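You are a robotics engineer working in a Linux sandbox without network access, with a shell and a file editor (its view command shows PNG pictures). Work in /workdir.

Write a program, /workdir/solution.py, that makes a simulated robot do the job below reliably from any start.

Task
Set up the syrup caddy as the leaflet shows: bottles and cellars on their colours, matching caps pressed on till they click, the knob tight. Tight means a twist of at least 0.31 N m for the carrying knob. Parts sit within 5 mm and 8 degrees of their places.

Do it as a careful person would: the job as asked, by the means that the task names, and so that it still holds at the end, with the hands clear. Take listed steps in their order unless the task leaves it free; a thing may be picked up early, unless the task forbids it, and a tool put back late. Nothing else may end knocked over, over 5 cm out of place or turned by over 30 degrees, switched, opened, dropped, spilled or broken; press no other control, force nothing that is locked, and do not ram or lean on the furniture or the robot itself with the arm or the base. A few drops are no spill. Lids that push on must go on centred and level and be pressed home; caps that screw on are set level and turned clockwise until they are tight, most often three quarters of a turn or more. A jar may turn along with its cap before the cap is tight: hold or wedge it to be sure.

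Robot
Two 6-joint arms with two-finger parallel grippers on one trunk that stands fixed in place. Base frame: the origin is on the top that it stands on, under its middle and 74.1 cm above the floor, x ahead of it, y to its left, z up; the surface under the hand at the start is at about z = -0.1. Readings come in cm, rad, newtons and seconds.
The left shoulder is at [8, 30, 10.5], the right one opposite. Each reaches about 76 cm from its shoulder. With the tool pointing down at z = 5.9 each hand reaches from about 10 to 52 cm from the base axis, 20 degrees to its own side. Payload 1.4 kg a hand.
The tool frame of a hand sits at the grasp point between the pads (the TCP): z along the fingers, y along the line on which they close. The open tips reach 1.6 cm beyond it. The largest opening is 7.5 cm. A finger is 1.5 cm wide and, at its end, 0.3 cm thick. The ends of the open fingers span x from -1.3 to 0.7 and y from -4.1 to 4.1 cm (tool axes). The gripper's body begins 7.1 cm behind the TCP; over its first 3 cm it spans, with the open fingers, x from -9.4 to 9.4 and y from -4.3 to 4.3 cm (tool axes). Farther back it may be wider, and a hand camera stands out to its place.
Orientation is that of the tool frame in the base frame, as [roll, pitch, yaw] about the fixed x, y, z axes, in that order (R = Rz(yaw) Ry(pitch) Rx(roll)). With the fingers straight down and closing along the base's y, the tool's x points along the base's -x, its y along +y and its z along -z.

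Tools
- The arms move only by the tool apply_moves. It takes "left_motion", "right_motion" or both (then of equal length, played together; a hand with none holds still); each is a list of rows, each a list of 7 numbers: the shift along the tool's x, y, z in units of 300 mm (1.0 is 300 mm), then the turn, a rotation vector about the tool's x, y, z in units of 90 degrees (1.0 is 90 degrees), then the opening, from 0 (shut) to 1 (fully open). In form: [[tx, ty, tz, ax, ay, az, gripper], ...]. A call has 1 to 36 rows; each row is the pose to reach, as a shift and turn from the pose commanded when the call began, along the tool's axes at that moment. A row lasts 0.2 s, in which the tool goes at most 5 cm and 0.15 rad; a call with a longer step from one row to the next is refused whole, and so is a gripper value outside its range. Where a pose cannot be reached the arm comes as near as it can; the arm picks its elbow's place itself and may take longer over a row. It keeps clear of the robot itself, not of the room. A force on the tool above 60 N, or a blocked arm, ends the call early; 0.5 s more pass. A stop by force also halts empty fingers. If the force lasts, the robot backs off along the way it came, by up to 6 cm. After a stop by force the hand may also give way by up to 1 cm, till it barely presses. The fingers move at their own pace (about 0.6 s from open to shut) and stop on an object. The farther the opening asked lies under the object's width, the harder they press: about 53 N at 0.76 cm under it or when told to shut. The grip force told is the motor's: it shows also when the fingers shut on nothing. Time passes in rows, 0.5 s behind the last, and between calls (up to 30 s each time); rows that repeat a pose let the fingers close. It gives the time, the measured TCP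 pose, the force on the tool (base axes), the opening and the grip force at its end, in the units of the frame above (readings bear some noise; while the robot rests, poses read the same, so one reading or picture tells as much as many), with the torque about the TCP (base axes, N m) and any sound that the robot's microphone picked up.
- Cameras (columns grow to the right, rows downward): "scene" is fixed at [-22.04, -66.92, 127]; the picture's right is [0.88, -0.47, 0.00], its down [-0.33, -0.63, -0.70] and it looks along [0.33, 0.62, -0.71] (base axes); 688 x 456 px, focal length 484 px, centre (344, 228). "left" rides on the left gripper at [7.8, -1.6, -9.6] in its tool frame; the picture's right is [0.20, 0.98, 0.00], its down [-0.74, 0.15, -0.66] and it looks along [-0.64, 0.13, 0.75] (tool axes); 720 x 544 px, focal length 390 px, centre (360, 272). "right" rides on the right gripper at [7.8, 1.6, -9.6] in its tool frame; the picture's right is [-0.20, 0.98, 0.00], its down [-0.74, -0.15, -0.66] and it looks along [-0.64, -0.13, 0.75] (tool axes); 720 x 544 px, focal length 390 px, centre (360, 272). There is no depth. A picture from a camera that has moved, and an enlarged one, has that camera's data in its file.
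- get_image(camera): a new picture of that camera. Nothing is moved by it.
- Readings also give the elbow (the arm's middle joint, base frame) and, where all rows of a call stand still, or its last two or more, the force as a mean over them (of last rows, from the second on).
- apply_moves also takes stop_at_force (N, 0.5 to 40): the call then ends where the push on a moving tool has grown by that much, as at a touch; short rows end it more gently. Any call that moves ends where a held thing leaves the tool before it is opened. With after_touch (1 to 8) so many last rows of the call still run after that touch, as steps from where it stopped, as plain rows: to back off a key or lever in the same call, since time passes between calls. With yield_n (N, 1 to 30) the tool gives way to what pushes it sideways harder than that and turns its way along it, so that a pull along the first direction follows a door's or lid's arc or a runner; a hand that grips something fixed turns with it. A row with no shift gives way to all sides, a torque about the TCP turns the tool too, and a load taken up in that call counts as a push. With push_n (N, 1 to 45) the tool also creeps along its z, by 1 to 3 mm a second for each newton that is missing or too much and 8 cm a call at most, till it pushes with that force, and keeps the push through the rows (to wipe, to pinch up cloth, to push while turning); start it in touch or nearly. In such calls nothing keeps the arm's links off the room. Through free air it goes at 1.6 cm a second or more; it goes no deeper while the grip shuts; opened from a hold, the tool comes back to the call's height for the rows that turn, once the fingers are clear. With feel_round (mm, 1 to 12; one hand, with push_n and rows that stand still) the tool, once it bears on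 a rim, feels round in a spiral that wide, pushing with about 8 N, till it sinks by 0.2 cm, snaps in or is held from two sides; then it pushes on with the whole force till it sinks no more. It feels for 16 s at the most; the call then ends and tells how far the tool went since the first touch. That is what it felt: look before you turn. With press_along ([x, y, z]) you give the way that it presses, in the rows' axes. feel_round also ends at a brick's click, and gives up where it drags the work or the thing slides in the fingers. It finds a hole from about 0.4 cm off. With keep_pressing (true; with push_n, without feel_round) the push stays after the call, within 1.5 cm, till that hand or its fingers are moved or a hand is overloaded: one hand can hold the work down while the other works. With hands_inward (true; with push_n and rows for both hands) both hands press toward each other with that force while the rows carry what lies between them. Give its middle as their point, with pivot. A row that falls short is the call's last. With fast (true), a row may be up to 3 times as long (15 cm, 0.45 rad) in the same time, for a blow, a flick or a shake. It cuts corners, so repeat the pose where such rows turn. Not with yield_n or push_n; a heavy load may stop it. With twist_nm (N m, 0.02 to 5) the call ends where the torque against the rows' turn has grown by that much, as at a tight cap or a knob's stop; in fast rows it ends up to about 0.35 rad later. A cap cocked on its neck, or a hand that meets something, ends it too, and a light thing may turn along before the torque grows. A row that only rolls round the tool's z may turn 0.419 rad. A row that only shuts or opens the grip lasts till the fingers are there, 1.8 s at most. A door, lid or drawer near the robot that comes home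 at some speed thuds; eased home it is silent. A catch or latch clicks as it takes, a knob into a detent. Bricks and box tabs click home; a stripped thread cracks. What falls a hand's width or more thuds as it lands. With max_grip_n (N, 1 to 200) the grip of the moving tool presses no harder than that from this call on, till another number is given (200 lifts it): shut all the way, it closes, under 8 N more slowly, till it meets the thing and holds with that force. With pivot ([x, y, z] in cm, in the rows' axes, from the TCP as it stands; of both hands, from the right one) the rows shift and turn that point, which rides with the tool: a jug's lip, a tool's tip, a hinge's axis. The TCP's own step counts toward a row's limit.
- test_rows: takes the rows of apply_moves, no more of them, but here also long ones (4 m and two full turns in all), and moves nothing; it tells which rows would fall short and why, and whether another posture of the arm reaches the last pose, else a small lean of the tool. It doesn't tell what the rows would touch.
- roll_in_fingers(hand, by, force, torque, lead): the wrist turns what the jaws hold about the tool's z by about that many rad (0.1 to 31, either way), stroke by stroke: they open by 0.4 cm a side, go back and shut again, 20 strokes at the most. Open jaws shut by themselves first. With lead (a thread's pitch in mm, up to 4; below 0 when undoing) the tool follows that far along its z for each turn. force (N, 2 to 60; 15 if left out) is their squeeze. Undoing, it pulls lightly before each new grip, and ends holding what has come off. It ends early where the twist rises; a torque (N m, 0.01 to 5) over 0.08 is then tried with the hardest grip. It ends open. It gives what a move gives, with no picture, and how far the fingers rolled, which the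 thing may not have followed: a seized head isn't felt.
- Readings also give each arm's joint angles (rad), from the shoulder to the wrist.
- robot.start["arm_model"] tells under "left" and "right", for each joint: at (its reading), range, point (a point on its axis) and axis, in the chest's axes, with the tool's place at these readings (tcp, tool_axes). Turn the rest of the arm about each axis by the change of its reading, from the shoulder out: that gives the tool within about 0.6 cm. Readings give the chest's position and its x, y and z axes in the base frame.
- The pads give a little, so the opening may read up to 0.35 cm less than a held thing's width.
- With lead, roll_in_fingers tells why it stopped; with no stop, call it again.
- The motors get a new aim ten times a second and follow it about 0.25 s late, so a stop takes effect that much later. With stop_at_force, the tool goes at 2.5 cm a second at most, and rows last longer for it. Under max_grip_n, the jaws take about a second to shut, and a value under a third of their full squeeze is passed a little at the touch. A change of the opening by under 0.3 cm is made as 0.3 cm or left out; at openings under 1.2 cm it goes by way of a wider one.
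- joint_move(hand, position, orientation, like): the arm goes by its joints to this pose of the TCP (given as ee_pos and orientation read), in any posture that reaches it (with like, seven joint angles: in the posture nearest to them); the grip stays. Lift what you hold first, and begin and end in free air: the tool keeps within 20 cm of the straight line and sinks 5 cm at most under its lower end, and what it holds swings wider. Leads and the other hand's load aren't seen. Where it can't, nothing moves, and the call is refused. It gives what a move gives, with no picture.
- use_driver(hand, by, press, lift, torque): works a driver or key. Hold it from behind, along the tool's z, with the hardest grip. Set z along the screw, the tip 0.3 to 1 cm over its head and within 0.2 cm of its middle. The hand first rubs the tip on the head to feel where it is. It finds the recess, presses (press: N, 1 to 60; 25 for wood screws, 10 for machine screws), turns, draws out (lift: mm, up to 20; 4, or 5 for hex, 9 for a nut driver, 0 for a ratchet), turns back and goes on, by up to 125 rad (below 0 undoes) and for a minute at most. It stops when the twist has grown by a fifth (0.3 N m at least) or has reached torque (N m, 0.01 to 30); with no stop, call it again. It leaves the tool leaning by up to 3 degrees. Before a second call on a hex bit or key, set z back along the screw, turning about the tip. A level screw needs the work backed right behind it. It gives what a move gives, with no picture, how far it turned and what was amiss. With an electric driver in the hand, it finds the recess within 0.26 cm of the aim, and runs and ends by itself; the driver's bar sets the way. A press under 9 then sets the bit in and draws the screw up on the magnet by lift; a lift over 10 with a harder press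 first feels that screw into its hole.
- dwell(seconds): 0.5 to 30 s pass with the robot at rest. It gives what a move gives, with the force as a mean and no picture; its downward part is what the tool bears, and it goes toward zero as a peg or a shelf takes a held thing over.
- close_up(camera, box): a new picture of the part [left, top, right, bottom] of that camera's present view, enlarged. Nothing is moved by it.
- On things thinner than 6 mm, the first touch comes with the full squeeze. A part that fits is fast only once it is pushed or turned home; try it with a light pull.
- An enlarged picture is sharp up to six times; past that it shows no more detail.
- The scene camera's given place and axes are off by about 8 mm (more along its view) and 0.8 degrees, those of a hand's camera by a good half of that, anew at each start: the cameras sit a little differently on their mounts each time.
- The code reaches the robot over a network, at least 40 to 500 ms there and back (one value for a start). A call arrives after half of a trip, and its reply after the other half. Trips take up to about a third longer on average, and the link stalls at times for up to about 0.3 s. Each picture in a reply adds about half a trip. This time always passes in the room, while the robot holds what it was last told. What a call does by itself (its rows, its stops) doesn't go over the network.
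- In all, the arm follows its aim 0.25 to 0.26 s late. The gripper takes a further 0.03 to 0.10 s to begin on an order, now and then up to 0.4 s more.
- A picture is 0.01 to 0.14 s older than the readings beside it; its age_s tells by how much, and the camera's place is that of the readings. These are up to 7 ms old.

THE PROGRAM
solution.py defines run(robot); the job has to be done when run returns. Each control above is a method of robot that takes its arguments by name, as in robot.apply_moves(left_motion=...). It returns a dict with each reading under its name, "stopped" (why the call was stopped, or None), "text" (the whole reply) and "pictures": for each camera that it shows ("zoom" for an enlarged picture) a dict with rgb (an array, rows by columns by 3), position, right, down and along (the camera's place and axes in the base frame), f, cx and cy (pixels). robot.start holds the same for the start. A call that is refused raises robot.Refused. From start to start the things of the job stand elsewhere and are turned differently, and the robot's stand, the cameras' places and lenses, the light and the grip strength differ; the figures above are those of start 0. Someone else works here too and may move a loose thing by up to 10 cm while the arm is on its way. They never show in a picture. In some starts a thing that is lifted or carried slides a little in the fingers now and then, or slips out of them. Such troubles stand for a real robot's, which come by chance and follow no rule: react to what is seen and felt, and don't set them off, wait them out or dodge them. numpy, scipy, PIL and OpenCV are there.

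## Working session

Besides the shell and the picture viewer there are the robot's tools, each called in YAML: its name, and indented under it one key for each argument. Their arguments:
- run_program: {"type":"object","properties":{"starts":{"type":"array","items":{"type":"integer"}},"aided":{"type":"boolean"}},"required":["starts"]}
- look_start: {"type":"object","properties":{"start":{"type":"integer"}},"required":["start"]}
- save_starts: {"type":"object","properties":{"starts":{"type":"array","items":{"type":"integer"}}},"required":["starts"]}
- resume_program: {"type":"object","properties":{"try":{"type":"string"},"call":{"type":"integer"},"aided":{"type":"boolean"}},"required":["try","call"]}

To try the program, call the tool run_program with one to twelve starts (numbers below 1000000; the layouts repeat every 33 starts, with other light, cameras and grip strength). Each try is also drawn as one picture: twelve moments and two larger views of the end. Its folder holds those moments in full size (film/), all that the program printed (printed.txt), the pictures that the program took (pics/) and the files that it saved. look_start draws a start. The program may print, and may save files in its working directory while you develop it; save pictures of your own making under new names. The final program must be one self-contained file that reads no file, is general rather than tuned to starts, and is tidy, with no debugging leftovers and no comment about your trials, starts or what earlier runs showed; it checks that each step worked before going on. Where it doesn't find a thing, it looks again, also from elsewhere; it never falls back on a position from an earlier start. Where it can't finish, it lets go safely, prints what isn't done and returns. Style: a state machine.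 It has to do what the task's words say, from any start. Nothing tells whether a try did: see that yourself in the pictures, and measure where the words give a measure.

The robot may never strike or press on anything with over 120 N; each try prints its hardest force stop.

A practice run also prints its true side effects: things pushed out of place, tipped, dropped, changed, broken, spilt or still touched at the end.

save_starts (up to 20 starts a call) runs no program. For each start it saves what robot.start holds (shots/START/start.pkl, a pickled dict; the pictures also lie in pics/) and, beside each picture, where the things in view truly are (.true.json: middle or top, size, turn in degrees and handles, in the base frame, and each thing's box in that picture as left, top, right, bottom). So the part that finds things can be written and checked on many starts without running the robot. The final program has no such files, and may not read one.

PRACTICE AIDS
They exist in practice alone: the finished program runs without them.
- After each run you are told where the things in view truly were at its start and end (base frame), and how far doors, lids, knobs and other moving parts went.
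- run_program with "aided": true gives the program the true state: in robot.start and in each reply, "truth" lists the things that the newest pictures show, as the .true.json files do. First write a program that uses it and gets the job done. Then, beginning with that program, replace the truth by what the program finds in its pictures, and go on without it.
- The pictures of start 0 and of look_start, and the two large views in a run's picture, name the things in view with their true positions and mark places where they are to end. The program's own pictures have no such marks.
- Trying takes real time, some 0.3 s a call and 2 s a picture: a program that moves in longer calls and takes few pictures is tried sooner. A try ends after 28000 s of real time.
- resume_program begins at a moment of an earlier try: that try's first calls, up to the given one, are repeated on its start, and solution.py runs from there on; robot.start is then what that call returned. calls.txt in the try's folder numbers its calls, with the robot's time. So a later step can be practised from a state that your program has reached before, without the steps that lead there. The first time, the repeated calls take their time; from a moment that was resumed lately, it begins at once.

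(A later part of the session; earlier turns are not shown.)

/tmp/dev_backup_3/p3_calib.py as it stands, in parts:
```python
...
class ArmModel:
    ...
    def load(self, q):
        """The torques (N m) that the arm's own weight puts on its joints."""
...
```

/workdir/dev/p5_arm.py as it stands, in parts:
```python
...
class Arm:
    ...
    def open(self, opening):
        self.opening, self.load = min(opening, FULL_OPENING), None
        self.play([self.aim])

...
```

```bash
cd /workdir/dev; sed -n 1,420p p7_job.py
```

```text
from p6_plan import *  # DEV


# ----------------------------------------------------------------- the job

class Job:
    """A state machine: each state is a method that returns the next state."""

    GRIP, HARDEST = 30.0, 200.0     # limits of the grip, N
    PATIENCE = 9                    # setbacks that one part may cause
    TABLE = np.array([(x, y, 4.5) for x in np.arange(10, 60, 3) for y in np.arange(-60, 57, 3)])

    def __init__(self, robot):
        self.robot, self.scene = robot, Scene(robot.start)
        self.arms = [Arm(robot, hand, self.scene.calibration.models[hand]) for hand in HANDS]
        self.planner = Planner(self.scene, self.arms, robot.start)
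        self.calibrated = []                    # the arms whose errors are known
        self.shots = []                         # shots of the table that have yet to be searched
        self.step, self.grasp = None, None
        self.spot = None                        # where the part in hand can be set down
        self.target = None                      # the tool's pose with that part seated
        self.idle_twists = [0.08]               # what the twist reads while the knob turns freely
        self.setbacks = collections.Counter()

    def work(self, state):
        while state:
            checkpoint(self, state.__name__)  # DEV
            if STOP in (state.__name__, self.step and self.step.name): return  # DEV
            try:
                state = state()
            except (Trouble, self.robot.Refused) as trouble:
                print("%s: %s" % (state.__name__, trouble))
                trace("TROUBLE", state.__name__, trouble, self.step and true_of(self.step.name))  # DEV
                self.setbacks[self.step] += 1
                state = self.recover if self.setbacks[self.step] < self.PATIENCE + 3 else self.report

    @property
    def thing(self):
        return self.scene.things[self.step.name]

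    @property
    def arm(self):
        return self.grasp.arm

    def seat(self, step):
        return self.scene.things[step.mate].pose @ step.seat

    def undone(self):
        things = self.scene.things
        return [step for step in STEPS if not things[step.name].placed or step.finish and not things[step.name].fastened]

    def take_turn(self, arm):
        """Give the room to this arm."""
        for other in self.arms:
            if other is not arm:
                self.planner.park(other)
        return arm

    # ----- finding things

    def begin(self):
        """Raise the hands over all that stands on the table, and draw them back."""
        for arm in self.arms:
            raised = shift(*arm.chain.foot) @ turn(2, arm.aim[0]) @ shift(25, 0, 23) @ hand_turn(0, 25 * DEG)
            posture = arm.chain.solve(raised)
            arm.move([posture, posture * (0, 1, 1, 1, 1, 1)], 4.0)
            arm.restate_aim()
            self.planner.park(arm)
        return self.calibrate

    def scan(self, arm, centre, width, shots):
        """One more shot of the table round a point, of the part that the shots have shown least."""
        weights = np.exp(-0.5 * (((self.TABLE[:, :2] - centre) / width) ** 2).sum(1))
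        for shot in shots:
            weights *= 1 - 0.6 * self.planner.sight(arm, shot.camera()[None], self.TABLE, 27)[0]
        wanted = weights > 0.02 * weights.max()
        return self.planner.look(self.take_turn(arm), self.TABLE[wanted], weights[wanted], 27, shots[-3:])

    def view(self, arm, things, distance, earlier):
        """A shot of these things, from another side than the earlier shots."""
        points = np.vstack([apply(thing.pose, np.vstack(thing.shape.edges)[::3, :3]) for thing in things])
        return self.planner.look(self.take_turn(arm), points, np.ones(len(points)), distance, earlier)

    def calibrate(self):
        """An arm finds the caddy's base and views it from several sides, which shows the arm's errors."""
        caddy, arm = self.scene.caddy, self.arms[len(self.calibrated)]
        shots, sighted = [], 0
        while sighted < 5:
            if len(shots) > 14:
                raise Trouble("the caddy's base was not found")
            if caddy.mark and (sighted == len(shots) or len(shots) % 2):
                shots.append(self.view(arm, [caddy], 26, shots))
            else:
                shots.append(self.scan(arm, caddy.pose[:2, 3] if caddy.mark else (30, 0), (8, 11), shots))
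            sighted += self.scene.sight_caddy(shots[-1])
        tray = []
        for _ in range(5):
            tray.append(self.scan(arm, caddy.pose[:2, 3] + (7, 25 * np.sign(arm.chain.foot[1])), (10, 8), tray))
        self.shots += shots + tray
        self.calibrated.append(arm)
        return self.survey if self.calibrated == self.arms else self.calibrate

    def look_round(self, centre, width):
        """Three more shots round a point, by the nearest empty hand."""
        arm = min(self.arms, key=lambda arm: np.linalg.norm(arm.chain.foot[:2] - centre) + 30 * bool(arm.load))
        for _ in range(3):
            self.shots.append(self.scan(arm, centre, width, self.shots))
            self.scene.observe(self.shots[-1])

    def haunt(self, thing):
        """Where to look for a thing: where it was last, or else among the others of its tray."""
        if thing.last_seen is not None:
            return tuple(thing.last_seen[:2, 3])
        company = [other for other in self.scene.resting() if other.rim == thing.rim] or [self.scene.caddy]
        return tuple(np.mean([other.pose[:2, 3] for other in company], 0))

    def search(self):
        """Search the shots for all that is not known; look again, and farther afield, for the rest."""
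        scene = self.scene
        for shot in self.shots:
            if not shot.sightings:
                scene.observe(shot)
        for width in (6, 9, 13, 20, None):
            if self.shots and scene.adrift:
                scene.find_assembly(self.shots)
            if self.shots:
                scene.search_table(scene.missing(), self.shots)
            centres = {self.haunt(thing) for thing in scene.missing()}
            centres |= {tuple(scene.caddy.pose[:2, 3])} if scene.adrift else set()
            if not centres or width is None:
                break
            for centre in centres:
                self.look_round(centre, width)
        self.shots = []
        for thing in scene.things.values():  # DEV
            if thing.last_seen is not None or not self.step: trace("  at", thing.name, thing.mark and np.r_[thing.pose[:3, 3], yaw_of(thing.pose) / DEG], true_of(thing.name))  # DEV
        self.planner.fence()
        if scene.adrift:
            raise Trouble("the caddy was not found again")

    def survey(self):
        self.search()
        return self.line_up if self.grasp and self.arm.load else self.next_step

    # ----- moving a part to its seat

    def next_step(self):
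        self.step, self.grasp = next(iter(self.undone()), None), None
        return self.pick if self.step else self.finish

    def holds(self):
        return -0.4 < self.arm.width() - self.grasp.width < 0.25 and self.arm.width() > 0.12

    def aim_at_part(self):
        """Look at the part to be taken; gives its pose."""
        shot = self.arm.shoot()
        fits = self.scene.observe(shot)
        trace("hover", self.thing in fits and (fits[self.thing].seen, float(fits[self.thing].quality)), small_vector(shot.slip))  # DEV
        if not self.scene.review(fits, self.thing):
            raise Trouble("things are not where they were")
        return shot.correction() @ self.thing.pose

    def pick(self):
        """Look at the part from above, take it and lift it."""
        thing = self.thing
        if not thing.mark:
            raise Trouble("the %s was not found" % thing.name)
        grasp = self.grasp = self.planner.plan(self.step, thing)
        trace("grasp", grasp.note, grasp.relay is not None and grasp.relay[:2, 3])  # DEV
        arm = self.take_turn(grasp.arm)
        arm.opening = grasp.width + SLACK
        T = thing.pose @ grasp.taking
        heights = np.linspace(max(grasp.clear, 13 - T[2, 3]), grasp.clear, 8)
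        postures = arm.model.joints_for(shift(z=heights) @ T)
        k = np.argmax(np.r_[arm.model.room(postures[:-1]) > 0.03, True])
        self.planner.travel(arm, postures[k])
        pose, height = self.aim_at_part(), heights[k]
        if height > grasp.clear + 1.5:
            arm.move(arm.line(pose @ grasp.taking, height, grasp.clear), 1.5)
            pose, height = self.aim_at_part(), grasp.clear
        T = pose @ grasp.taking
        arm.move(arm.line(T, height, 0), 1.5)
        arm.settle(T, PAD, 0.2, 2)
        arm.news = ""
        arm.grip(grasp.width, self.GRIP)
        trace("gripped", arm.width(), grasp.width, arm.reply[arm.hand + "_grasp_force"], arm.miss(T, PAD))  # DEV
        if not self.holds():
            thing.lose(pose)
            raise Trouble("the fingers did not get the %s" % thing.name)
        if thing.placed:
            self.target = shift(z=self.seat(self.step)[2, 3] - thing.pose[2, 3]) @ T
            return self.fastening()
        thing.mark, thing.held = None, True
        arm.load, arm.load_pose = thing, inverse(arm.tool()) @ pose
        self.spot = pose if grasp.relay is None else grasp.relay @ grasp.setting @ inverse(grasp.taking)
        self.planner.rise(arm, 11, 2.0)
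        return self.line_up if grasp.relay is None else self.set_down

    def aim_at_seat(self):
        """Look at the part in the fingers and at its seat; gives the tool's pose with the part seated."""
        arm, thing = self.arm, self.thing
        shot = arm.shoot()
        fit = self.scene.find_load(shot, thing, arm.load_pose)
        if not self.holds() or fit and fit.quality < 0.25:
            raise Trouble("the %s does not sit in the fingers as it should" % thing.name)
        if fit:
            arm.load_pose = arm.model.eye() @ fit.pose
        in_view = inverse(arm.model.eye()) @ arm.load_pose
        if not self.scene.review(self.scene.follow(shot, [(thing.shape, in_view, 0.1)])):
            raise Trouble("the caddy is not where it was")
        arm.load_pose = arm.model.eye() @ in_view
        return shot.correction() @ self.seated_tool()

    def seated_tool(self):
        return self.seat(self.step) @ self.grasp.setting @ inverse(self.grasp.taking) @ inverse(self.arm.load_pose)

    def line_up(self):
        """Carry the part over its seat and bring it in line by sight."""
        arm, hover = self.arm, shift(z=self.step.mouth + HOVER)
        self.take_turn(arm)
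        self.planner.travel(arm, arm.model.joints_for(hover @ self.seated_tool()))
        self.target = self.aim_at_seat()
        arm.settle(hover @ self.target, arm.load_pose[:3, 3], 0.1, 2)
        self.target = self.aim_at_seat()
        return self.insert

    def dab(self, seated, point):
        """Dab the part down lightly, along a spiral if need be, till this point of it has passed the gate.

        Gives the shift on the level at which it did, and by how much the joints trail their aim there."""
        arm, step = self.arm, self.step
        for k in range(8 + 6 * min(self.setbacks[step], 3)):
            aside = shift(*0.8 * step.play * np.sqrt(k) * np.array([np.cos(2.4 * k), np.sin(2.4 * k)]))
            T = aside @ seated
            arm.settle(shift(z=step.gate + 0.35) @ T, point, step.play / 2, 3)
            before = arm.miss(seated, point)  # DEV
            lag = arm.lag()
            arm.move(arm.line(T, step.gate + 0.35, step.gate - 0.6) + lag, 0.25)
            trace("peck", k, aside[:2, 3], before - UP * step.gate, arm.miss(seated, point) - UP * step.gate, arm.force())  # DEV
            if arm.miss(T, point)[2] < step.gate - 0.3:
                return aside, lag
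        raise Trouble("the %s does not go in" % step.name)

    def corner_first(self):
        """Put one corner of the sign into the slot, slide it to the slot's end and stand the sign upright there."""
        arm, step = self.arm, self.step

        def leaning(side, lean, inward):
            corner = self.target @ arm.load_pose @ shift(x=side * self.thing.shape.high[0])
            return corner @ shift(x=-side * inward) @ turn(1, side * lean) @ inverse(corner) @ self.target

        def ease(side):
            q = arm.line(leaning(side, SIGN_LEAN, 0.0), step.gate + 1, step.gate - 0.6)
            return min(self.planner.clearance(arm, q, self.grasp.width).min(), 20 * arm.model.room(q).min())

        side = max((-1, 1), key=ease)
        trace("corner", side, ease(1), ease(-1))  # DEV
        aside, lag = self.dab(leaning(side, SIGN_LEAN, 0.5), apply(arm.load_pose, (side * self.thing.shape.high[0], 0, 0)))
        poses = leaning(side, SIGN_LEAN * np.array([1, 0.5, 0, 0]), np.array([-0.45, -0.45, -0.45, 0]))
        arm.move(arm.model.joints_for(shift(z=step.gate - 0.6) @ aside @ poses) + lag, 0.4)
        trace("stood", arm.miss(self.target, arm.load_pose[:3, 3]) - UP * step.gate, arm.force())  # DEV
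        return aside, lag

    def insert(self):
        """Get the part through its gate and lower it."""
        arm, step, foot = self.arm, self.step, self.arm.load_pose[:3, 3]
        aside, lag = self.corner_first() if step.name == "sign" else self.dab(self.target, foot)
        self.target = aside @ self.target
        arm.move(arm.line(self.target, step.gate - 0.6, self.grasp.slide) + lag, 0.8)
        trace("down", self.grasp.slide, arm.miss(self.target, foot), arm.force())  # DEV
        height = max(arm.miss(self.target, foot)[2], 0.0)
        if height > min(self.grasp.slide + 1.8, step.gate - 0.6) and not step.finish:
            raise Trouble("the %s jams on its way in" % step.name)
        self.thing.rests_at(shift(z=height * bool(step.finish)) @ self.seat(step), 0.1, 1.5, (0.1, 0.7))
        self.thing.placed, self.thing.fastened, arm.load = True, False, None
        return self.fastening()

    def fastening(self):
        return {"screw": self.screw, "press": self.press, None: self.release}[self.step.finish]

    def arc(self, start, end, height):
        """The joint angles that turn the knob clockwise between two angles, so far over its seat."""
        axis = shift(*apply(self.target, PAD))
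        turns = turn(2, -np.linspace(start, end, 9))
        return self.arm.model.joints_for(shift(z=height) @ axis @ turns @ inverse(axis) @ self.target)

    def slacken(self, height):
        """Stop twisting and pressing the knob; gives the angle that the hand has got to."""
        angle = -yaw_of(self.arm.tool() @ inverse(self.target))
        self.arm.move(self.arc(angle, angle, height), 1.0)
        return angle

    def centre_on_knob(self):
        """The caddy may creep while the knob is turned: keep the axis of the strokes on the knob."""
        shot, knob = self.arm.shoot(), self.thing
        fit = self.scene.match(shot, knob, knob.pose, spread((0.5, 0.5, 0.15), 0.7), 1.0)
        if fit and fit.quality > Scene.GOOD:
            place = apply(shot.camera() @ fit.pose @ self.grasp.taking, PAD)[:2]
            trace("centre", fit.seen, float(fit.quality), place - apply(self.target, PAD)[:2], place - apply(self.arm.tool(), PAD)[:2], (shot.camera() @ fit.pose - knob.pose)[2, 3], true_of("caddy"))  # DEV
            self.target = shift(*place - apply(self.target, PAD)[:2]) @ self.target
            self.scene.unsettle(motion=shift(*place - knob.pose[:2, 3]))
        else: trace("centre failed", fit and (fit.seen, fit.quality))  # DEV

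    def regrip(self, angle, height, look=True):
        """Let go of the knob, turn the hand back from this angle and take hold again with the hardest grip."""
        self.arm.open(self.grasp.width + SLACK)
        self.arm.move(self.arc(angle, 0, height), 4.0)
        if look:
            self.centre_on_knob()
            self.arm.move(self.arc(0, 0, height), 1.0)
        self.arm.grip(self.grasp.width, self.HARDEST)
        if not self.holds():
            self.scene.adrift = True
            raise Trouble("the fingers did not get the knob")

    def twist(self):
        """The twist on the knob, without what the joints' friction adds to it."""
        return self.arm.twist() - np.median(self.idle_twists)

    def screw(self):
        """Run the knob down its thread, stroke by stroke, and feel for the moment when it bears on the spacer."""
        arm, knob = self.arm, self.thing
        height = knob.pose[2, 3] - self.seat(self.step)[2, 3]
        arm.grip(self.grasp.width, self.HARDEST)
        for stroke in range(48):
            angles = np.linspace(0, STROKE, 2 if height > 0.22 else 5)
            for start, end in zip(angles, angles[1:]):
                arm.move(arm.pressing(self.arc(start, end, height), 2.0), 3.5)
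                trace("stroke", self.twist() < 0.17, height, arm.miss(self.target, PAD), arm.twist(), arm.force(), arm.width())  # DEV
                if self.twist() > 0.17:
                    self.regrip(self.slacken(height), height)
                    return self.tighten
                self.idle_twists.append(arm.twist())
            height = max(height - THREAD_PITCH * STROKE / (2 * np.pi), 0.0)
            knob.rests_at(shift(z=height) @ self.seat(self.step), 0.1, 1.5, (0.1, 0.7))
            self.regrip(STROKE, height, look=stroke % 3 == 0)
        raise Trouble("the knob does not get tight")

    def tighten(self):
        """Turn the knob on in small steps, pressing the caddy onto the table, till the twist is well over the mark."""
        arm, twists, best = self.arm, [0.0], 0.0
        height = self.thing.pose[2, 3] - self.seat(self.step)[2, 3]
        push = (9.0, 18.0, 3.0)[self.setbacks[self.step] % 3]
        angles = np.linspace(0, STROKE, 21)
        for start, end in zip(angles, angles[1:]):
            arm.move(arm.pressing(self.arc(start, end, height), push), 0.5)
            twists.append(self.twist())
            trace("tighten", end / DEG, twists[-1], arm.miss(self.target, PAD), arm.force(), arm.lag()[3:] / DEG, arm.width())  # DEV
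            best = max(best, np.mean(twists[-2:]))
            if best > TIGHT + 0.19 or len(twists) > 7 and sum(twists[-3:]) < sum(twists[-6:-3]) + 0.15:
                break
        angle = self.slacken(height)
        if best < 0.12:
            self.regrip(angle, height)
            return self.screw
        if best < TIGHT + 0.07:
            raise Trouble("the knob took only %.2f N m" % best)
        print("The knob is tight: %.2f N m." % best)
        self.thing.fastened = True
        return self.release

    def bear_down(self, T):
        """Press straight down at this pose, harder and harder; True once the cap has clicked."""
        arm, posture = self.arm, self.arm.model.joints_for(T)
        for force in (12, 20, 27, 34, 42, 49):
            arm.move(arm.pressing([posture], force), 0.5)
            trace("press", force, arm.miss(T, PAD), small_vector(arm.tool() @ inverse(T))[3:] / DEG, arm.force(), arm.width())  # DEV
            clicked = "snap" in arm.news or "click" in arm.news
            if clicked:
                break
        arm.move([posture], 1.0)
        return clicked

    def press(self):
        """Press the cap home as it is held or, if the pads slide, with the fingertips on its top."""
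        arm, cap = self.arm, self.thing
        arm.grip(self.grasp.width, self.HARDEST)
        cap.fastened = self.bear_down(self.target)
        if not cap.fastened:
            on_top = shift(z=1.75 - apply(self.grasp.taking, PAD)[2]) @ self.target @ shift(z=PAD[2] - FINGER[0][0])
            arm.open(self.grasp.width + SLACK)
            arm.move(arm.line(on_top, 0.8, 0.8), 1.0)
            arm.open(2.2)
            arm.settle(shift(z=0.3) @ on_top, PAD, 0.1, 2)
            cap.fastened = cap.placed = self.bear_down(on_top)
            self.planner.rise(arm, 0.8)
        if not cap.fastened:
            raise Trouble("the %s did not click" % cap.name)
        cap.rests_at(self.seat(self.step), 0.1, 1.5, (0.1, 0.7))
        return self.release

    def let_go(self):
        arm = self.arm
        arm.open(self.grasp.width + SLACK)
        over_post = np.linalg.norm((arm.tool() - self.scene.caddy.pose)[:2, 3]) < 2.5
        self.planner.rise(arm, max(self.grasp.clear, POST_TOP + 4.5 - arm.tool()[2, 3] if over_post else 0))

    def release(self):
        self.let_go()
        self.scene.unsettle()
        if self.step.finish == "screw":     # the caddy may have turned along with the knob
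            self.scene.adrift = True
            self.search()
        return self.check

    def check(self):
        """See that the part sits on its seat, from another side if need be."""
        thing, shots, qualities = self.thing, [self.arm.shoot()], []
        while True:
            fits = self.scene.follow(shots[-1])
            offset = inverse(self.seat(self.step)) @ thing.pose
            trace("check", thing in fits and (fits[thing].seen, float(fits[thing].quality)), offset[:3, 3], lean_of(offset) / DEG, true_of(thing.name), true_of("caddy"))  # DEV
            if not self.scene.review(fits):
                raise Trouble("the caddy is not where it was")
            qualities += [fits[thing].quality] if thing in fits else []
            shown = max(qualities, default=0.4) > (Scene.GOOD if len(shots) < 4 else 0.35)
            if shown and np.linalg.norm(offset[:3, 3]) < 0.45 and lean_of(offset) < 7 * DEG:
                return self.next_step
            if len(shots) == 4:
                thing.lose(thing.pose)
```

```bash
cd /workdir/dev; sed -n 420,480p p7_job.py; cat devtools.py; cat build.py; cat ed.py; cat mock.py; cat tr.sh; cat summ.py
```

```text
                thing.lose(thing.pose)
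                raise Trouble("the %s is not on its seat" % thing.name)
            shots.append(self.view(self.arm, [thing], 16, shots))

    # ----- setbacks and the end

    def set_down(self):
        """Stand the part in the fingers on a free spot."""
        arm, thing = self.take_turn(self.arm), self.thing
        T = self.spot @ inverse(arm.load_pose)
        self.planner.travel(arm, arm.line(T, 3, 0)[0])
        arm.move(arm.line(T, 3, -0.2), 0.6)
        thing.rests_at(self.spot, 0.3, 3, (0.15, 1.0))
        self.let_go()
        return self.next_step if self.setbacks[self.step] < self.PATIENCE else self.finish

    def recover(self):
        """Get the hand clear, see whether it still holds its part, and go on from there."""
        weary = self.setbacks[self.step] >= self.PATIENCE
        if self.grasp:
            arm = self.arm
            self.planner.failed[self.step.name].append(self.grasp)
            if arm.load and ("left the tool" in arm.news or not self.holds()):
                arm.load.lose(arm.tool() @ arm.load_pose)
                arm.load = None
            if arm.load:
                self.planner.rise(arm, max(POST_TOP + 4.5 - (arm.tool() @ arm.load_pose)[2, 3], 1.0))
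            else:
                self.let_go()
                self.grasp = None
        for arm in self.arms:
            if arm.astray:
                self.planner.park(arm)
        if self.grasp and (weary or self.setbacks[self.step] % 3 == 0):
            return self.set_down
        if weary:
            return self.finish
        self.scene.adrift |= bool(self.grasp)
        return self.survey if self.calibrated == self.arms else self.calibrate

    def finish(self):
        """Take the hands away."""
        self.grasp = None
        for arm in self.arms:
            self.planner.park(arm)
        return self.report

    def report(self):
        for step in self.undone():
            state = "is not fastened" if self.scene.things[step.name].placed else "is not in its place"
            print("Not done: the %s %s." % (step.name, state))
        if not self.undone():
            print("The caddy is set up.")


def run(robot):
    job = Job(robot)
    job.work(job.begin)
# development aids (not part of the final program)
import pickle, time as _time, builtins, io, base64, zlib, copy, sys, os
import numpy as np, cv2
np.set_printoptions(precision=2, suppress=True, linewidth=220)
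_LOG=[]; _T0=_time.time(); _STATE={'t':0,'calls':0,'n':0,'truth':{},'file':None,'live':False}
def _fmt(a):
    if isinstance(a,(float,np.floating)): return '%.2f'%a
    return str(a)
def trace(*a):
    line='[%d|%.0f|%.0f] '%(_STATE['calls'],_STATE['t'],_time.process_time())+' '.join(map(_fmt,a))
    if _STATE['live']:
        with open('trace.txt','a') as f: f.write(line+'\n')
    else: print(line)
def heard(arm):
    r=arm.reply; _STATE['t']=r['t']
    extra=[l for l in r['text'].split('\n') if l.strip() and not l.startswith(('left_','right_','chest','t:','stops so far','left joints allow','right joints allow'))]
    if extra: trace('   heard',extra)
def keep(arm,picture):
    _STATE['n']+=1
    d=dict(hand=arm.hand,aim=arm.aim,width=arm.width(),pic=dict(picture,rgb=cv2.imencode('.png',picture['rgb'])[1]),truth=copy.deepcopy(_STATE['truth']),
           load=arm.load and arm.load.name,load_pose=arm.load_pose,errors=arm.model.errors.copy(),mount=arm.model.mount)
    pickle.dump(d,open('shot_%03d.pkl'%_STATE['n'],'wb')); trace('shot',_STATE['n'],arm.hand)
NAMES={'caddy':'syrup caddy base','yellow bottle':'maple syrup bottle','red bottle':'cherry syrup bottle','blue bottle':'blueberry syrup bottle','green bottle':'apple syrup bottle',
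 'white cellar':'small salt cellar','black cellar':'small pepper cellar','guide plate':'guide plate','short spacer':'short spacer','long spacer':'long spacer','sign':'hotcake sign','knob':'carrying knob',
 **{c+' cap':c+' pour cap' for c in('yellow','red','blue','green')}}
def true_of(name):
    t=_STATE['truth'].get(NAMES[name])
    if not t: return None
    p=np.array(t['centre'][:2]+[t['foot_top_z'][0]],float)
    if name=='caddy':
        a=np.radians(t['yaw']); p[:2]-=0.8*np.array([-np.sin(a),np.cos(a)])
    return np.r_[p,t['yaw'],t['tilt']]
class Counting:
    def __init__(self,robot):
        self._r=robot; self.start=robot.start; self.Refused=robot.Refused; _STATE['live']=True; self._note(robot.start)
    def _note(self,r):
        for t in r.get('truth') or []:
            if 'size' in t: _STATE['truth'][t['name']]=t
    def __getattr__(self,name):
        if name.startswith('_'): raise AttributeError(name)
        def call(**kw):
            _STATE['calls']+=1; r=getattr(self._r,name)(**kw); self._note(r); return r
        return call
class _Pickler(pickle.Pickler):
    def persistent_id(self,o):
        if isinstance(o,Counting): return ('robot',)
        if isinstance(o,type) and _G.get(o.__name__) is o and o.__module__==_G['Job'].__module__: return ('class',o.__name__)
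        if type(o).__name__=='View': return ('view',o.f,tuple(o.centre))
        if type(o).__name__=='Step': return ('step',o.name)
        if type(o).__name__=='Shape': return ('shape',self.shapes[id(o)])
def checkpoint(job,label):
    b=io.BytesIO(); p=_Pickler(b); p.shapes={id(t.shape):n for n,t in job.scene.things.items()}
    for arm in job.arms: arm.reply={k:v for k,v in arm.reply.items() if k!='pictures'}
    if label=='next_step':
        for s in job.scene.calibration.shots: s.view=None
    p.dump((job,label,dict(_STATE))); open('ckpt_%04d.pkl'%_STATE['calls'],'wb').write(b.getvalue()); trace('=====',label,job.step and job.step.name)
    if label in('survey','report'):
        import resource; trace('memory',resource.getrusage(0).ru_maxrss/1024)
def restore(data,robot,g):
    class R: start=None
    shapes={t.name:t.shape for t in g['make_things']()}
    class U(pickle.Unpickler):
        def persistent_load(self,i):
            if i[0]=='robot': return robot
            if i[0]=='class': return g[i[1]]
            if i[0]=='view': return g['View'](dict(rgb=np.zeros((544,720,3),np.uint8),f=i[1],cx=i[2][0]+.5,cy=i[2][1]+.5))
            if i[0]=='step': return next(s for s in g['STEPS'] if s.name==i[1])
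            return shapes[i[1]]
    job,label,state=U(io.BytesIO(data)).load(); state.pop('live'); _STATE.update(state)
    return job,label
_G=globals()
for _n in('trace','heard','keep','true_of','checkpoint'): setattr(builtins,_n,globals()[_n])
"""build.py [final | dev [resume RUN CALL] [extra.py]]"""
import sys,glob,re,base64,zlib,os
os.chdir(os.path.dirname(os.path.abspath(__file__)))
args=sys.argv[1:]; final=args[:1]==['final']
out=[]
for f in sorted(glob.glob('p[0-9]_*.py')):
    lines=[l for l in open(f).read().split('\n') if not re.match(r'from p\d_\w+ import',l)]
    if final: lines=[l for l in lines if not l.rstrip().endswith('# DEV')]
    out.append('\n'.join(lines).strip('\n'))
src='\n\n\n'.join(out)+'\n'
if not final:
    src+='\n'+open('devtools.py').read()+'\nCKPT=None\n'
    if 'resume' in args:
        k=args.index('resume'); a,_,b=args[k+1].partition(':'); run=glob.glob('../runs/%03d_start%s'%(int(a),b or '*'))[0]
        src+='CKPT=%r\n'%base64.b64encode(zlib.compress(open('%s/ckpt_%04d.pkl'%(run,int(args[k+2])),'rb').read()))
        print('try',os.path.basename(run),'call',args[k+2])
    src+='''
STOP=%r
def experiment(job,label): job.work(getattr(job,label))
def run(robot):
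    robot=Counting(robot)
    if CKPT: job,label=restore(zlib.decompress(base64.b64decode(CKPT)),robot,globals())
    else:
        pickle.dump({k:v for k,v in robot.start.items()},open('start.pkl','wb')); job,label=Job(robot),'begin'
    try: experiment(job,label)
    except Exception:
        import traceback; trace(traceback.format_exc()); raise
'''%next((a[5:] for a in args if a.startswith('stop=')),'-')
    for a in args:
        if a.endswith('.py'): src+=open(a).read()
compile(src,'solution.py','exec')
open('../solution.py','w').write(src); print(len(src.split('\n')),'lines')
import os
def sub(p,*pairs):
    p=os.path.join('/workdir/dev',p); s=open(p).read()
    for a,b in zip(pairs[::2],pairs[1::2]):
        assert s.count(a)==1,(s.count(a),a)
        s=s.replace(a,b)
    open(p,'w').write(s)
def between(p,a,b,new):
    p=os.path.join('/workdir/dev',p); s=open(p).read(); i=s.index(a); j=s.index(b,i) if b else len(s)
    open(p,'w').write(s[:i]+new+s[j:])
"""Offline helpers: a kinematic stand-in for the robot, and loading of saved shots."""
import devtools,builtins,pickle,glob,time
builtins.STOP='-'
from p7_job import *
import p7_job
from common import *
from devtools import NAMES
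builtins.checkpoint=lambda job,label: None
class Mock:
    class Refused(Exception): pass
    def __init__(s,n):
        s.start=start(n); s.cmd={h:read_pose(s.start,h) for h in HANDS}; s.r={k:v for k,v in s.start.items() if k!='pictures'}; s.r['text']=''; s.rows=0; s.calls=0
        s.mount={h:inverse(s.cmd[h])@camera_pose(s.start['pictures'][h]) for h in HANDS}; s.held={h:0 for h in HANDS}
    def reply(s):
        for h in HANDS:
            s.r[h+'_ee_pos']=s.cmd[h][:3,3].tolist(); s.r[h+'_orientation']=Rotation.from_matrix(s.cmd[h][:3,:3]).as_euler('xyz').tolist()
        s.calls+=1; s.r['t']=s.rows*.2+s.calls*.65; return dict(s.r)
    def apply_moves(s,**kw):
        for h in HANDS:
            if h+'_motion' in kw:
                R=np.array(kw[h+'_motion']); assert 1<=len(R)<=36; T=s.cmd[h]@from_vector(R[:,:6]*Arm.ROW_UNITS); A=np.concatenate([s.cmd[h][None],T]); D=to_vector(inverse(A[:-1])@A[1:])
                assert np.linalg.norm(D[:,:3],axis=1).max()<5 and np.linalg.norm(D[:,3:],axis=1).max()<.15,(np.linalg.norm(D[:,3:],axis=1).max())
                s.cmd[h]=T[-1]; s.rows+=len(R); s.r[h+'_gripper_width']=max(R[-1,6]*7.5,s.held[h])
        return s.reply()
    def joint_move(s,hand,position,orientation,like): 
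        s.cmd[hand]=read_pose({hand+'_ee_pos':position,hand+'_orientation':orientation},hand); return s.reply()
    def get_image(s,camera):
        C=s.cmd[camera]@s.mount[camera]
        return {'pictures':{camera:dict(s.start['pictures'][camera],position=C[:3,3],right=C[:3,0],down=C[:3,1],along=C[:3,2])}}
def oracle(job,n):
    devtools._STATE['truth']=truth(n)
    for name,t in job.scene.things.items():
        p=true_of(name)
        if p is not None: t.rests_at(shift(p[0],p[1],t.rest)@turn(2,p[3]*DEG),.1,1)
def rundir(run):
    a,_,b=str(run).partition(':'); return glob.glob('/workdir/runs/%03d_start%s'%(int(a),b or '*'))[0]
def load_job(run,call):
    return devtools.restore(open('%s/ckpt_%04d.pkl'%(rundir(run),call),'rb').read(),None,vars(p7_job))
def load_raw(run,n):
    d=pickle.load(open('%s/shot_%03d.pkl'%(rundir(run),n),'rb')); d['pic']['rgb']=cv2.imdecode(d['pic']['rgb'],1); return d
def load_shot(run,n,scene):
    d=load_raw(run,n); s=Shot(d['pic'],scene.calibration.models[d['hand']],d['aim'],d['width']); s.raw=d; devtools._STATE['truth']=d['truth']; return s
def draw(shot,items,scale=2,blockers=None):
    im=cv2.resize(shot.view.rgb[...,::-1].copy(),None,fx=scale,fy=scale,interpolation=cv2.INTER_CUBIC)
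    for shape,pose,col,bl in items:
        rows=shot.view.outline(shape,pose,bl)
        for u in (shot.view.project(apply(pose,rows[:,:3]))+.5)*scale-.5: cv2.circle(im,tuple(np.round(u*16).astype(int)),18,col,-1,cv2.LINE_AA,4)
    return im
def draw_scene(shot,scene,scale=2,extra=()):
    U=inverse(shot.camera()@shot.slip)
    return draw(shot,[(t.shape,U@t.pose,(255,0,255),scene.blockers(shot,t,[(e[0],e[1],0) for e in extra])) for t in scene.resting()]+[(e[0],e[1],(0,255,255),[shot.own_hand()]) for e in extra],scale)
#!/bin/bash
# tr.sh RUN START [from-pattern] : filtered trace
f=$(ls /workdir/runs/$(printf %03d $1)_start$2/trace.txt)
sed -n "/${3:-.}/,\$p" $f | grep -v -e '\] shot' -e settle -e 'stroke True' -e '===== \(next\|release\|insert\|check\|line\|press\)' -e 'review \[\]' | sed 's/np.float64//g; s/array//g; s/  */ /g; s/\([0-9]\.[0-9][0-9]\)[0-9]*/\1/g' | cut -c1-${W:-200}
"""summ.py RUN : per-start digest of a batch"""
import sys,glob,re
for d in sorted(glob.glob('/workdir/runs/%03d_start*'%int(sys.argv[1])),key=lambda d:int(d.split('start')[-1])):
    L=[re.sub(r'  +',' ',l.rstrip()).replace('np.float64','').replace('array','') for l in open(d+'/trace.txt')]
    step=None; pecks={}; press={}; tight=[]; out=[]
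    for l in L:
        m=re.search(r'===== (\w+) (.*)',l)
        if m: step=''.join(w[:2] for w in m.group(2).split())
        if '] peck' in l: pecks[step]=pecks.get(step,0)+1
        if '] press' in l: press.setdefault(step,[]).append(l.split()[2])
        if '] tighten' in l: tight.append(l.split()[3][1:] if l.split()[3][0]=='0' else '-')
        if 'TROUBLE' in l or 'Error' in l or ('heard' in l and 'snap' not in l): out.append('    '+step+' '+l[:190])
    print(d.split('/')[-1],L[-1].split()[0],'pecks',{k:v for k,v in pecks.items() if v>1},'press',[v[-1]+'*'*(len(v)>5) for v in press.values()],'tight',' '.join(tight[-16:]))
    n=int(sys.argv[2]) if len(sys.argv)>2 else 6
    for l in out[:n]: print(l)
    if len(out)>n: print('    ... %d more'%(len(out)-n))
```

```bash
cd /workdir; ls runs | tail -15; ls runs/025_start16 | head -30; ls runs/025_start16/film; cat runs/025_start16/printed.txt | head -40
```

```text
023_start4
024_start0
024_start7
025_start1
025_start14
025_start16
025_start17
025_start18
025_start19
025_start36
025_start39
025_start4
025_start5
025_start7
025_start9
calls.txt
ckpt_0000.pkl
ckpt_0006.pkl
ckpt_0028.pkl
ckpt_0052.pkl
ckpt_0079.pkl
ckpt_0087.pkl
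ckpt_0092.pkl
ckpt_0097.pkl
ckpt_0099.pkl
ckpt_0100.pkl
ckpt_0109.pkl
ckpt_0114.pkl
ckpt_0119.pkl
ckpt_0121.pkl
ckpt_0122.pkl
ckpt_0130.pkl
ckpt_0135.pkl
ckpt_0140.pkl
ckpt_0142.pkl
ckpt_0143.pkl
ckpt_0151.pkl
ckpt_0155.pkl
ckpt_0158.pkl
ckpt_0160.pkl
ckpt_0161.pkl
ckpt_0164.pkl
ckpt_0166.pkl
ckpt_0204.pkl
ckpt_0213.pkl
00_0s.png
01_62s.png
02_101s.png
03_222s.png
04_321s.png
05_506s.png
06_697s.png
07_1003s.png
08_1179s.png
09_1462s.png
10_1712s.png
11_2054s.png
pick: things are not where they were
pick: things are not where they were
The knob is tight: 0.54 N m.
pick: things are not where they were
pick: the yellow cap was not found
pick: the yellow cap was not found
pick: the yellow cap was not found
pick: the yellow cap was not found
pick: the yellow cap was not found
pick: the yellow cap was not found
pick: the yellow cap was not found
pick: the yellow cap was not found
Not done: the yellow cap is not in its place.
Not done: the sign is not in its place.
```

```bash
cd /workdir; W=220 dev/tr.sh 25 16 'The knob\|===== pick green bottle' | grep -n -e 'grasp' -e TROUBLE -e heard -e 'hover' -e 'gripped' -e review| head -70; cat dev/common.py
```

```text
2:[518|1096|134] grasp left rank 0 score -0.17 tilt 4 take -0.01 set -0.05 slide 0.0 False
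3:[520|1108|134] hover (100, 0.93) [-0.02 0.01 0.02 -0. -0. 0. ]
4:[522|1112|134] gripped 4.36 4.60 27.10 [-0.19 -0.04 -0.1 ]
14:[534|1129|137] grasp left rank 0 score -0.28 tilt 8 take -0.08 set -0.16 slide 0.0 False
15:[536|1134|137] hover (102, 0.92) [-0.04 -0.01 -0.07 0. -0. 0. ]
16:[539|1140|137] gripped 4.48 4.60 28.20 [-0.08 -0.05 -0.23]
26:[554|1167|141] grasp left rank 0 score -0.45 tilt 8 take -0.08 set -0.32 slide 0.0 False
27:[557|1179|141] hover (100, 1.0) [-0.04 0. -0.05 0. -0. 0. ]
28:[560|1184|141] gripped 4.38 4.60 28.00 [-0.05 0.18 -0.21]
38:[575|1208|144] grasp left rank 0 score -0.28 tilt 12 take -0.01 set -0.24 slide 0.0 False
39:[577|1213|144] hover (100, 0.93) [-0.04 0.01 -0.03 -0. -0. -0. ]
40:[580|1218|144] gripped 4.52 4.60 28.00 [-0.1 -0.02 -0.22]
50:[592|1238|148] grasp left rank 0 score -0.55 tilt 8 take -0.34 set -0.18 slide 0.0 False
51:[594|1246|148] hover (97, 0.79) [ 0.02 -0.02 0.03 0. 0. -0. ]
52:[596|1249|148] hover (97, 0.73) [ 0.03 -0.03 0.02 0. 0. -0. ]
53:[599|1254|148] gripped 3.62 3.80 28.40 [-0.12 -0.01 -0.22]
62:[612|1273|149] heard ['heard: snap']
67:[616|1277|152] grasp left rank 0 score -0.61 tilt 12 take -0.35 set -0.22 slide 0.0 False
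68:[618|1282|152] hover (97, 0.82) [-0. -0.03 0.01 0. -0. 0. ]
69:[620|1284|152] hover (96, 0.82) [ 0.01 -0.06 0. 0. 0. -0. ]
70:[622|1288|152] gripped 3.72 3.80 27.90 [-0.08 -0.18 -0.13]
80:[636|1309|154] heard ['heard: snap']
85:[640|1314|157] grasp left rank 0 score -0.54 tilt 8 take -0.32 set -0.18 slide 0.0 False
86:[642|1319|157] hover (97, 0.84) [-0.01 -0.01 -0. 0. -0. -0. ]
87:[644|1322|157] hover (97, 0.88) [ 0.01 -0.04 -0.02 0. -0. 0. ]
88:[647|1331|157] gripped 3.94 3.80 28.40 [-0.06 -0.15 -0.02]
105:[676|1374|159] heard ['heard: snap']
110:[681|1380|161] grasp left rank 0 score -0.86 tilt 8 take -0.59 set -0.23 slide 0.0 False
111:[684|1390|161] hover (97, 0.0) [0. 0. 0. 0. 0. 0.]
112:[684|1390|161] review [('yellow cap', 97, 0.0)] 0 0
113:[684|1390|161] TROUBLE pick things are not where they were [ 24.2 30.2 -0.3 -154. 127. ]
124:[714|1466|177] TROUBLE pick the yellow cap was not found [ 24.2 30.2 -0.3 -154. 127. ]
135:[741|1547|193] TROUBLE pick the yellow cap was not found [ 24.2 30.2 -0.3 -154. 127. ]
146:[770|1632|209] TROUBLE pick the yellow cap was not found [ 24.2 30.2 -0.3 -154. 127. ]
157:[799|1714|223] TROUBLE pick the yellow cap was not found [ 24.2 30.2 -0.3 -154. 127. ]
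168:[828|1797|239] TROUBLE pick the yellow cap was not found [ 24.2 30.2 -0.3 -154. 127. ]
179:[858|1890|255] TROUBLE pick the yellow cap was not found [ 24.2 30.2 -0.3 -154. 127. ]
190:[886|1970|270] TROUBLE pick the yellow cap was not found [ 24.2 30.2 -0.3 -154. 127. ]
201:[913|2045|286] TROUBLE pick the yellow cap was not found [ 24.2 30.2 -0.3 -154. 127. ]
import json,glob,pickle,numpy as np
def truth(s):
    d={}
    for c in ['scene','left','right']:
        for t in json.load(open(f'/workdir/shots/{s}/pics/000_{c}.true.json'))['things']:
            if 'size' in t: d[t['name']]=t
    return d
def start(s): return pickle.load(open(f'/workdir/shots/{s}/start.pkl','rb'))
```

View /workdir/runs/025_start16/film.png

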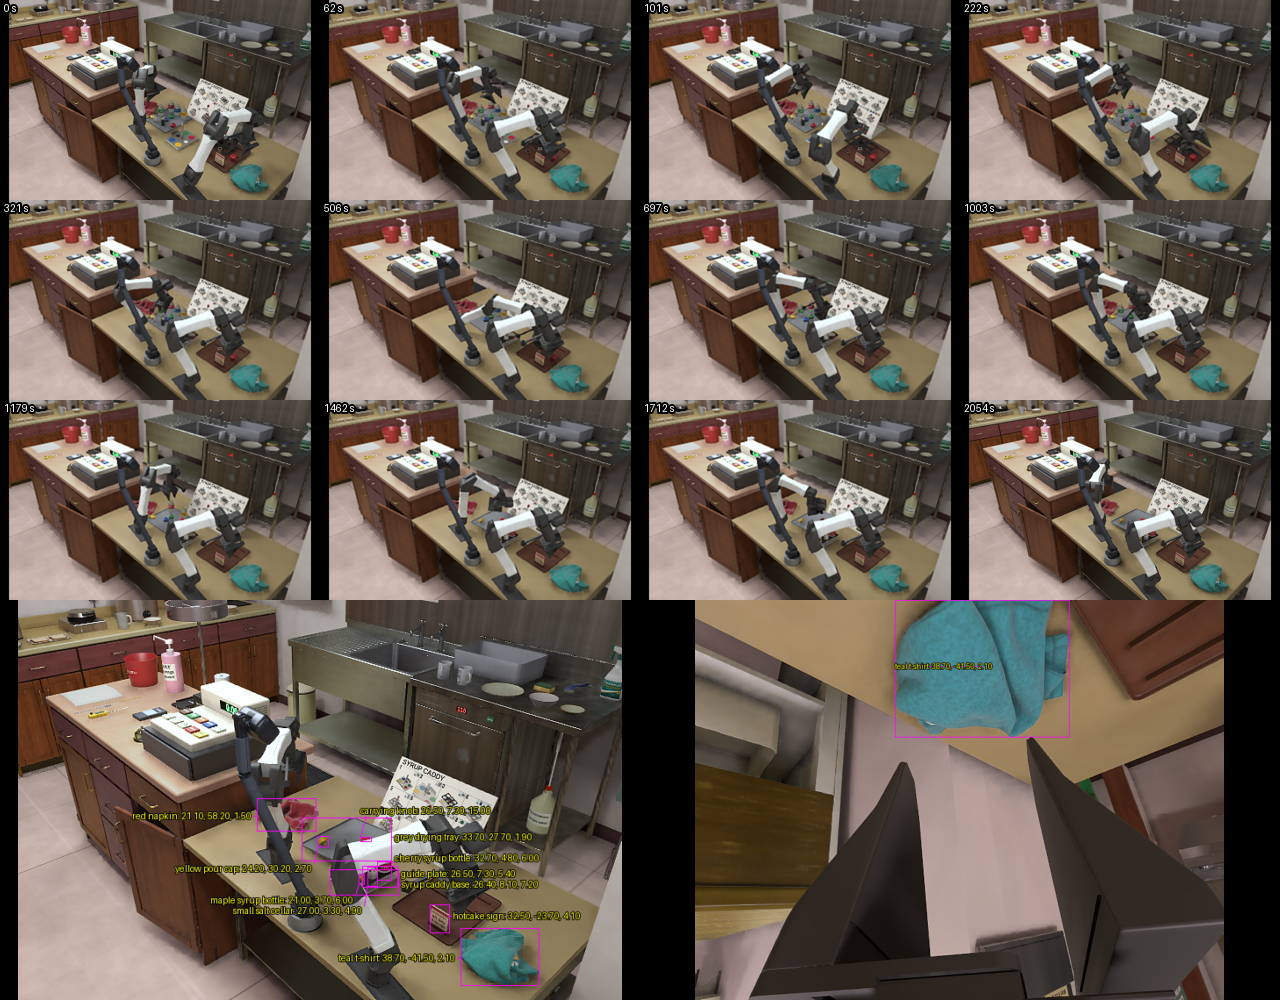

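```bash
cd /workdir/runs/025_start16; python - <<'E'
import pickle,glob,numpy as np
last=None
for f in sorted(glob.glob('shot_*.pkl')):
    d=pickle.load(open(f,'rb')); t=d['truth']
    row=[(k,t[k]['centre'],t[k]['yaw'],t[k]['tilt'],t[k]['foot_top_z']) for k in t if 'grey' in k or 'yellow pour' in k]
    if row!=last: print(f,d['hand'],d['load'],row)
    last=row
E
sed -n '/^\[637|/,/^\[690|/p' trace.txt | cut -c1-200
```

```text
shot_001.pkl left None [('yellow pour cap', [22.2, 40.2, 2.0], 122.0, 0, [0.4, 3.7]), ('grey drying tray', [31.8, 32.8, 0.5], -79.0, 0, [0.0, 1.1])]
shot_142.pkl left red cap [('yellow pour cap', [24.8, 30.1, 2.7], -146.0, 128, [-0.3, 5.8]), ('grey drying tray', [33.7, 27.7, 1.9], -77.0, 6, [0.0, 3.8])]
shot_143.pkl left red cap [('yellow pour cap', [24.4, 30.2, 2.7], -153.0, 127, [-0.4, 5.9]), ('grey drying tray', [33.7, 27.7, 1.9], -77.0, 6, [0.0, 3.8])]
shot_144.pkl left None [('yellow pour cap', [24.2, 30.2, 2.7], -154.0, 127, [-0.3, 5.8]), ('grey drying tray', [33.7, 27.7, 1.9], -77.0, 6, [0.0, 3.8])]
[637|1311|154] ===== release blue cap
[639|1314|154] ===== check blue cap
[640|1314|154] shot 139 left
[640|1314|154] follow (730, 0.87, array([ 0.02,  0.02,  0.02,  0.02, -0.07,  0.07])) (731, 0.87, array([ 0.03,  0.02,  0.03,  0.02, -0.09,  0.09]))
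[640|1314|155] check (96, 0.6979166666666666) [ 0.01 -0.01  0.01] 0.27 [  20.3    9.7    9.6 -117.     0. ] [26.5   7.31  0.    7.    0.  ]
[640|1314|155] review [] 659 0.84
[640|1314|155] ===== next_step blue cap
[640|1314|155] ===== pick red cap
[640|1314|157] grasp left rank 0 score -0.54 tilt 8 take -0.32 set -0.18 slide 0.0 False
[642|1319|157] shot 140 left
[642|1319|157] hover (97, 0.845360824742268) [-0.01 -0.01 -0.    0.   -0.   -0.  ]
[642|1319|157] review [] 82 0.82
[644|1322|157] shot 141 left
[644|1322|157] hover (97, 0.8865979381443299) [ 0.01 -0.04 -0.02  0.   -0.    0.  ]
[644|1322|157] review [] 47 0.74
[645|1323|157]    settle [-0.07 -0.3   0.02] [ 0.7   0.26 -0.2   0.2   0.11  0.29]
[646|1325|157]    settle [-0.03  0.1   0.05] [ 0.3   0.49 -0.32  0.16 -0.03  0.07]
[647|1331|157] gripped 3.94 3.80 28.40 [-0.06 -0.15 -0.02]
[648|1333|157] ===== line_up red cap
[650|1337|158] shot 142 left
[650|1337|158] in hand (67, 0.28, array([ 0.12, -0.26,  0.08, -0.63, -0.51,  0.1 ])) (66, 0.23, array([-0.18,  0.01,  0.69,  0.05, -9.75, -0.03])) [ 32.5   4.7  10.9 114.   13. ]
[650|1337|158] follow (254, 0.88, array([-0.07, -0.03, -0.03, -0.17,  0.01,  0.17])) (257, 0.89, array([-0.07, -0.05, -0.03, -0.23,  0.01,  0.25]))
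[650|1337|158] review [] 215 0.80
[650|1337|158]    settle [-0.29 -0.07 -0.12] [ 0.11  0.29 -0.54  0.37  0.36  0.74]
[651|1339|158]    settle [-0.17 -0.23  0.03] [ 0.34  0.33 -0.54  0.44 -0.    0.16]
[653|1340|158] shot 143 left
[653|1340|158] in hand (70, 0.26, array([ 0.  ,  0.08,  0.04,  0.31, -0.83, -0.03])) (85, 0.29, array([  0.59,  -0.04,   0.1 ,  -0.07, -17.62,   0.06])) [ 32.8   4.7  11.  114.   12. ]
[653|1340|159] follow (264, 0.93, array([-0.03,  0.02, -0.  , -0.03, -0.02,  0.12])) (262, 0.92, array([-0.03,  0.02, -0.  , -0.02, -0.02,  0.14]))
[653|1340|159] review [] 225 0.83
[653|1340|159] ===== insert red cap
[653|1340|159]    settle [ 0.13 -0.03  0.55] [ 0.2   0.2  -0.41  0.43 -0.04  0.05]
[654|1343|159]    settle [-0.04 -0.06  0.17] [ 0.11  0.44 -0.39  0.45 -0.2   0.18]
[655|1344|159]    settle [-0.05 -0.04  0.14] [ 0.14  0.15  0.3  -0.2  -0.2  -0.  ]
[657|1347|159] peck 0 [0. 0.] [-0.05  0.01  0.49] [-0.01 -0.15 -0.65] [-0.4  0.1  4. ]
[658|1348|159] down 0.00 [-0.03 -0.16  0.5 ] [ 1.6 -0.4  8. ]
[658|1348|159] ===== press red cap
[660|1351|159] press 12 [-0.1  -0.1   0.22] [-0.33 -0.27  0.12] [ 0.1 -0.6 13.9] 3.76
[661|1352|159] press 20 [-0.13 -0.13  0.12] [-0.06 -0.06 -0.13] [-0.1  0.5 20.1] 3.76
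[662|1354|159] press 27 [-0.25 -0.03 -0.11] [ 0.05  0.1  -0.25] [-0.2 -0.6 26.4] 3.76
[663|1355|159] press 34 [-0.24 -0.02 -0.55] [ 0.55  0.47 -0.24] [ 0.7 -0.2 32.5] 3.76
[664|1357|159] press 42 [-0.32 -0.08 -0.67] [ 0.71  0.73 -0.37] [-1.9  2.2 38.6] 3.76
[665|1358|159] press 49 [-0.2   0.   -0.75] [ 0.73  0.9  -0.25] [ 0.1 -0.1 45.3] 3.76
[669|1364|159]    settle [-0.25 -0.23  0.33] [ 0.32  0.54 -1.16  1.04 -0.15  0.36]
[670|1365|159]    settle [ 0.05 -0.04  0.26] [ 0.23  0.3  -0.25  0.36 -0.15  0.08]
[672|1369|159] press 12 [-0.1   0.01 -0.12] [ 0.54 -0.1   0.04] [ 1.1  0.3 11.9] 2.16
[673|1370|159] press 20 [-0.11  0.03 -0.26] [ 0.78 -0.2  -0.33] [-2.4  0.9 18.3] 2.14
[674|1372|159] press 27 [-0.16  0.08 -0.46] [ 1.2  -0.1  -0.43] [-0.7  0.8 25. ] 2.14
[675|1373|159] press 34 [-0.11  0.31 -0.95] [ 2.2   0.38 -0.4 ] [-0.2  0.  28.9] 2.14
[676|1374|159]    heard ['heard: snap']
[676|1374|159] press 42 [-0.18  0.32 -1.12] [ 2.45  0.42 -0.5 ] [-0.2 -0.7 37. ] 2.14
[678|1378|159] ===== release red cap
[680|1380|159] ===== check red cap
[681|1380|159] shot 144 left
[681|1380|159] follow (289, 0.63, array([-0.01, -0.05, -0.01, -0.11, -0.01,  0.09])) (286, 0.72, array([ 0.01, -0.06,  0.04, -0.25, -0.1 , -0.9 ]))
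[681|1380|160] check (97, 0.7525773195876289) [ 0.   -0.01  0.  ] 0.38 [ 32.7   4.8   9.6 110.    0. ] [26.5   7.31  0.    7.    0.  ]
[681|1380|160] review [] 263 0.81
[681|1380|160] ===== next_step red cap
[681|1380|160] ===== pick yellow cap
[681|1380|161] grasp left rank 0 score -0.86 tilt 8 take -0.59 set -0.23 slide 0.0 False
[684|1390|161] shot 145 left
[684|1390|161] hover (97, 0.0) [0. 0. 0. 0. 0. 0.]
[684|1390|161] review [('yellow cap', 97, 0.0)] 0 0
[684|1390|161] TROUBLE pick things are not where they were [  24.2   30.2   -0.3 -154.   127. ]
[684|1390|161] ===== recover yellow cap
[686|1392|161] ===== survey yellow cap
[686|1392|161] memory 419.94
[688|1394|161] shot 146 left
[690|1399|162] shot 147 left
```

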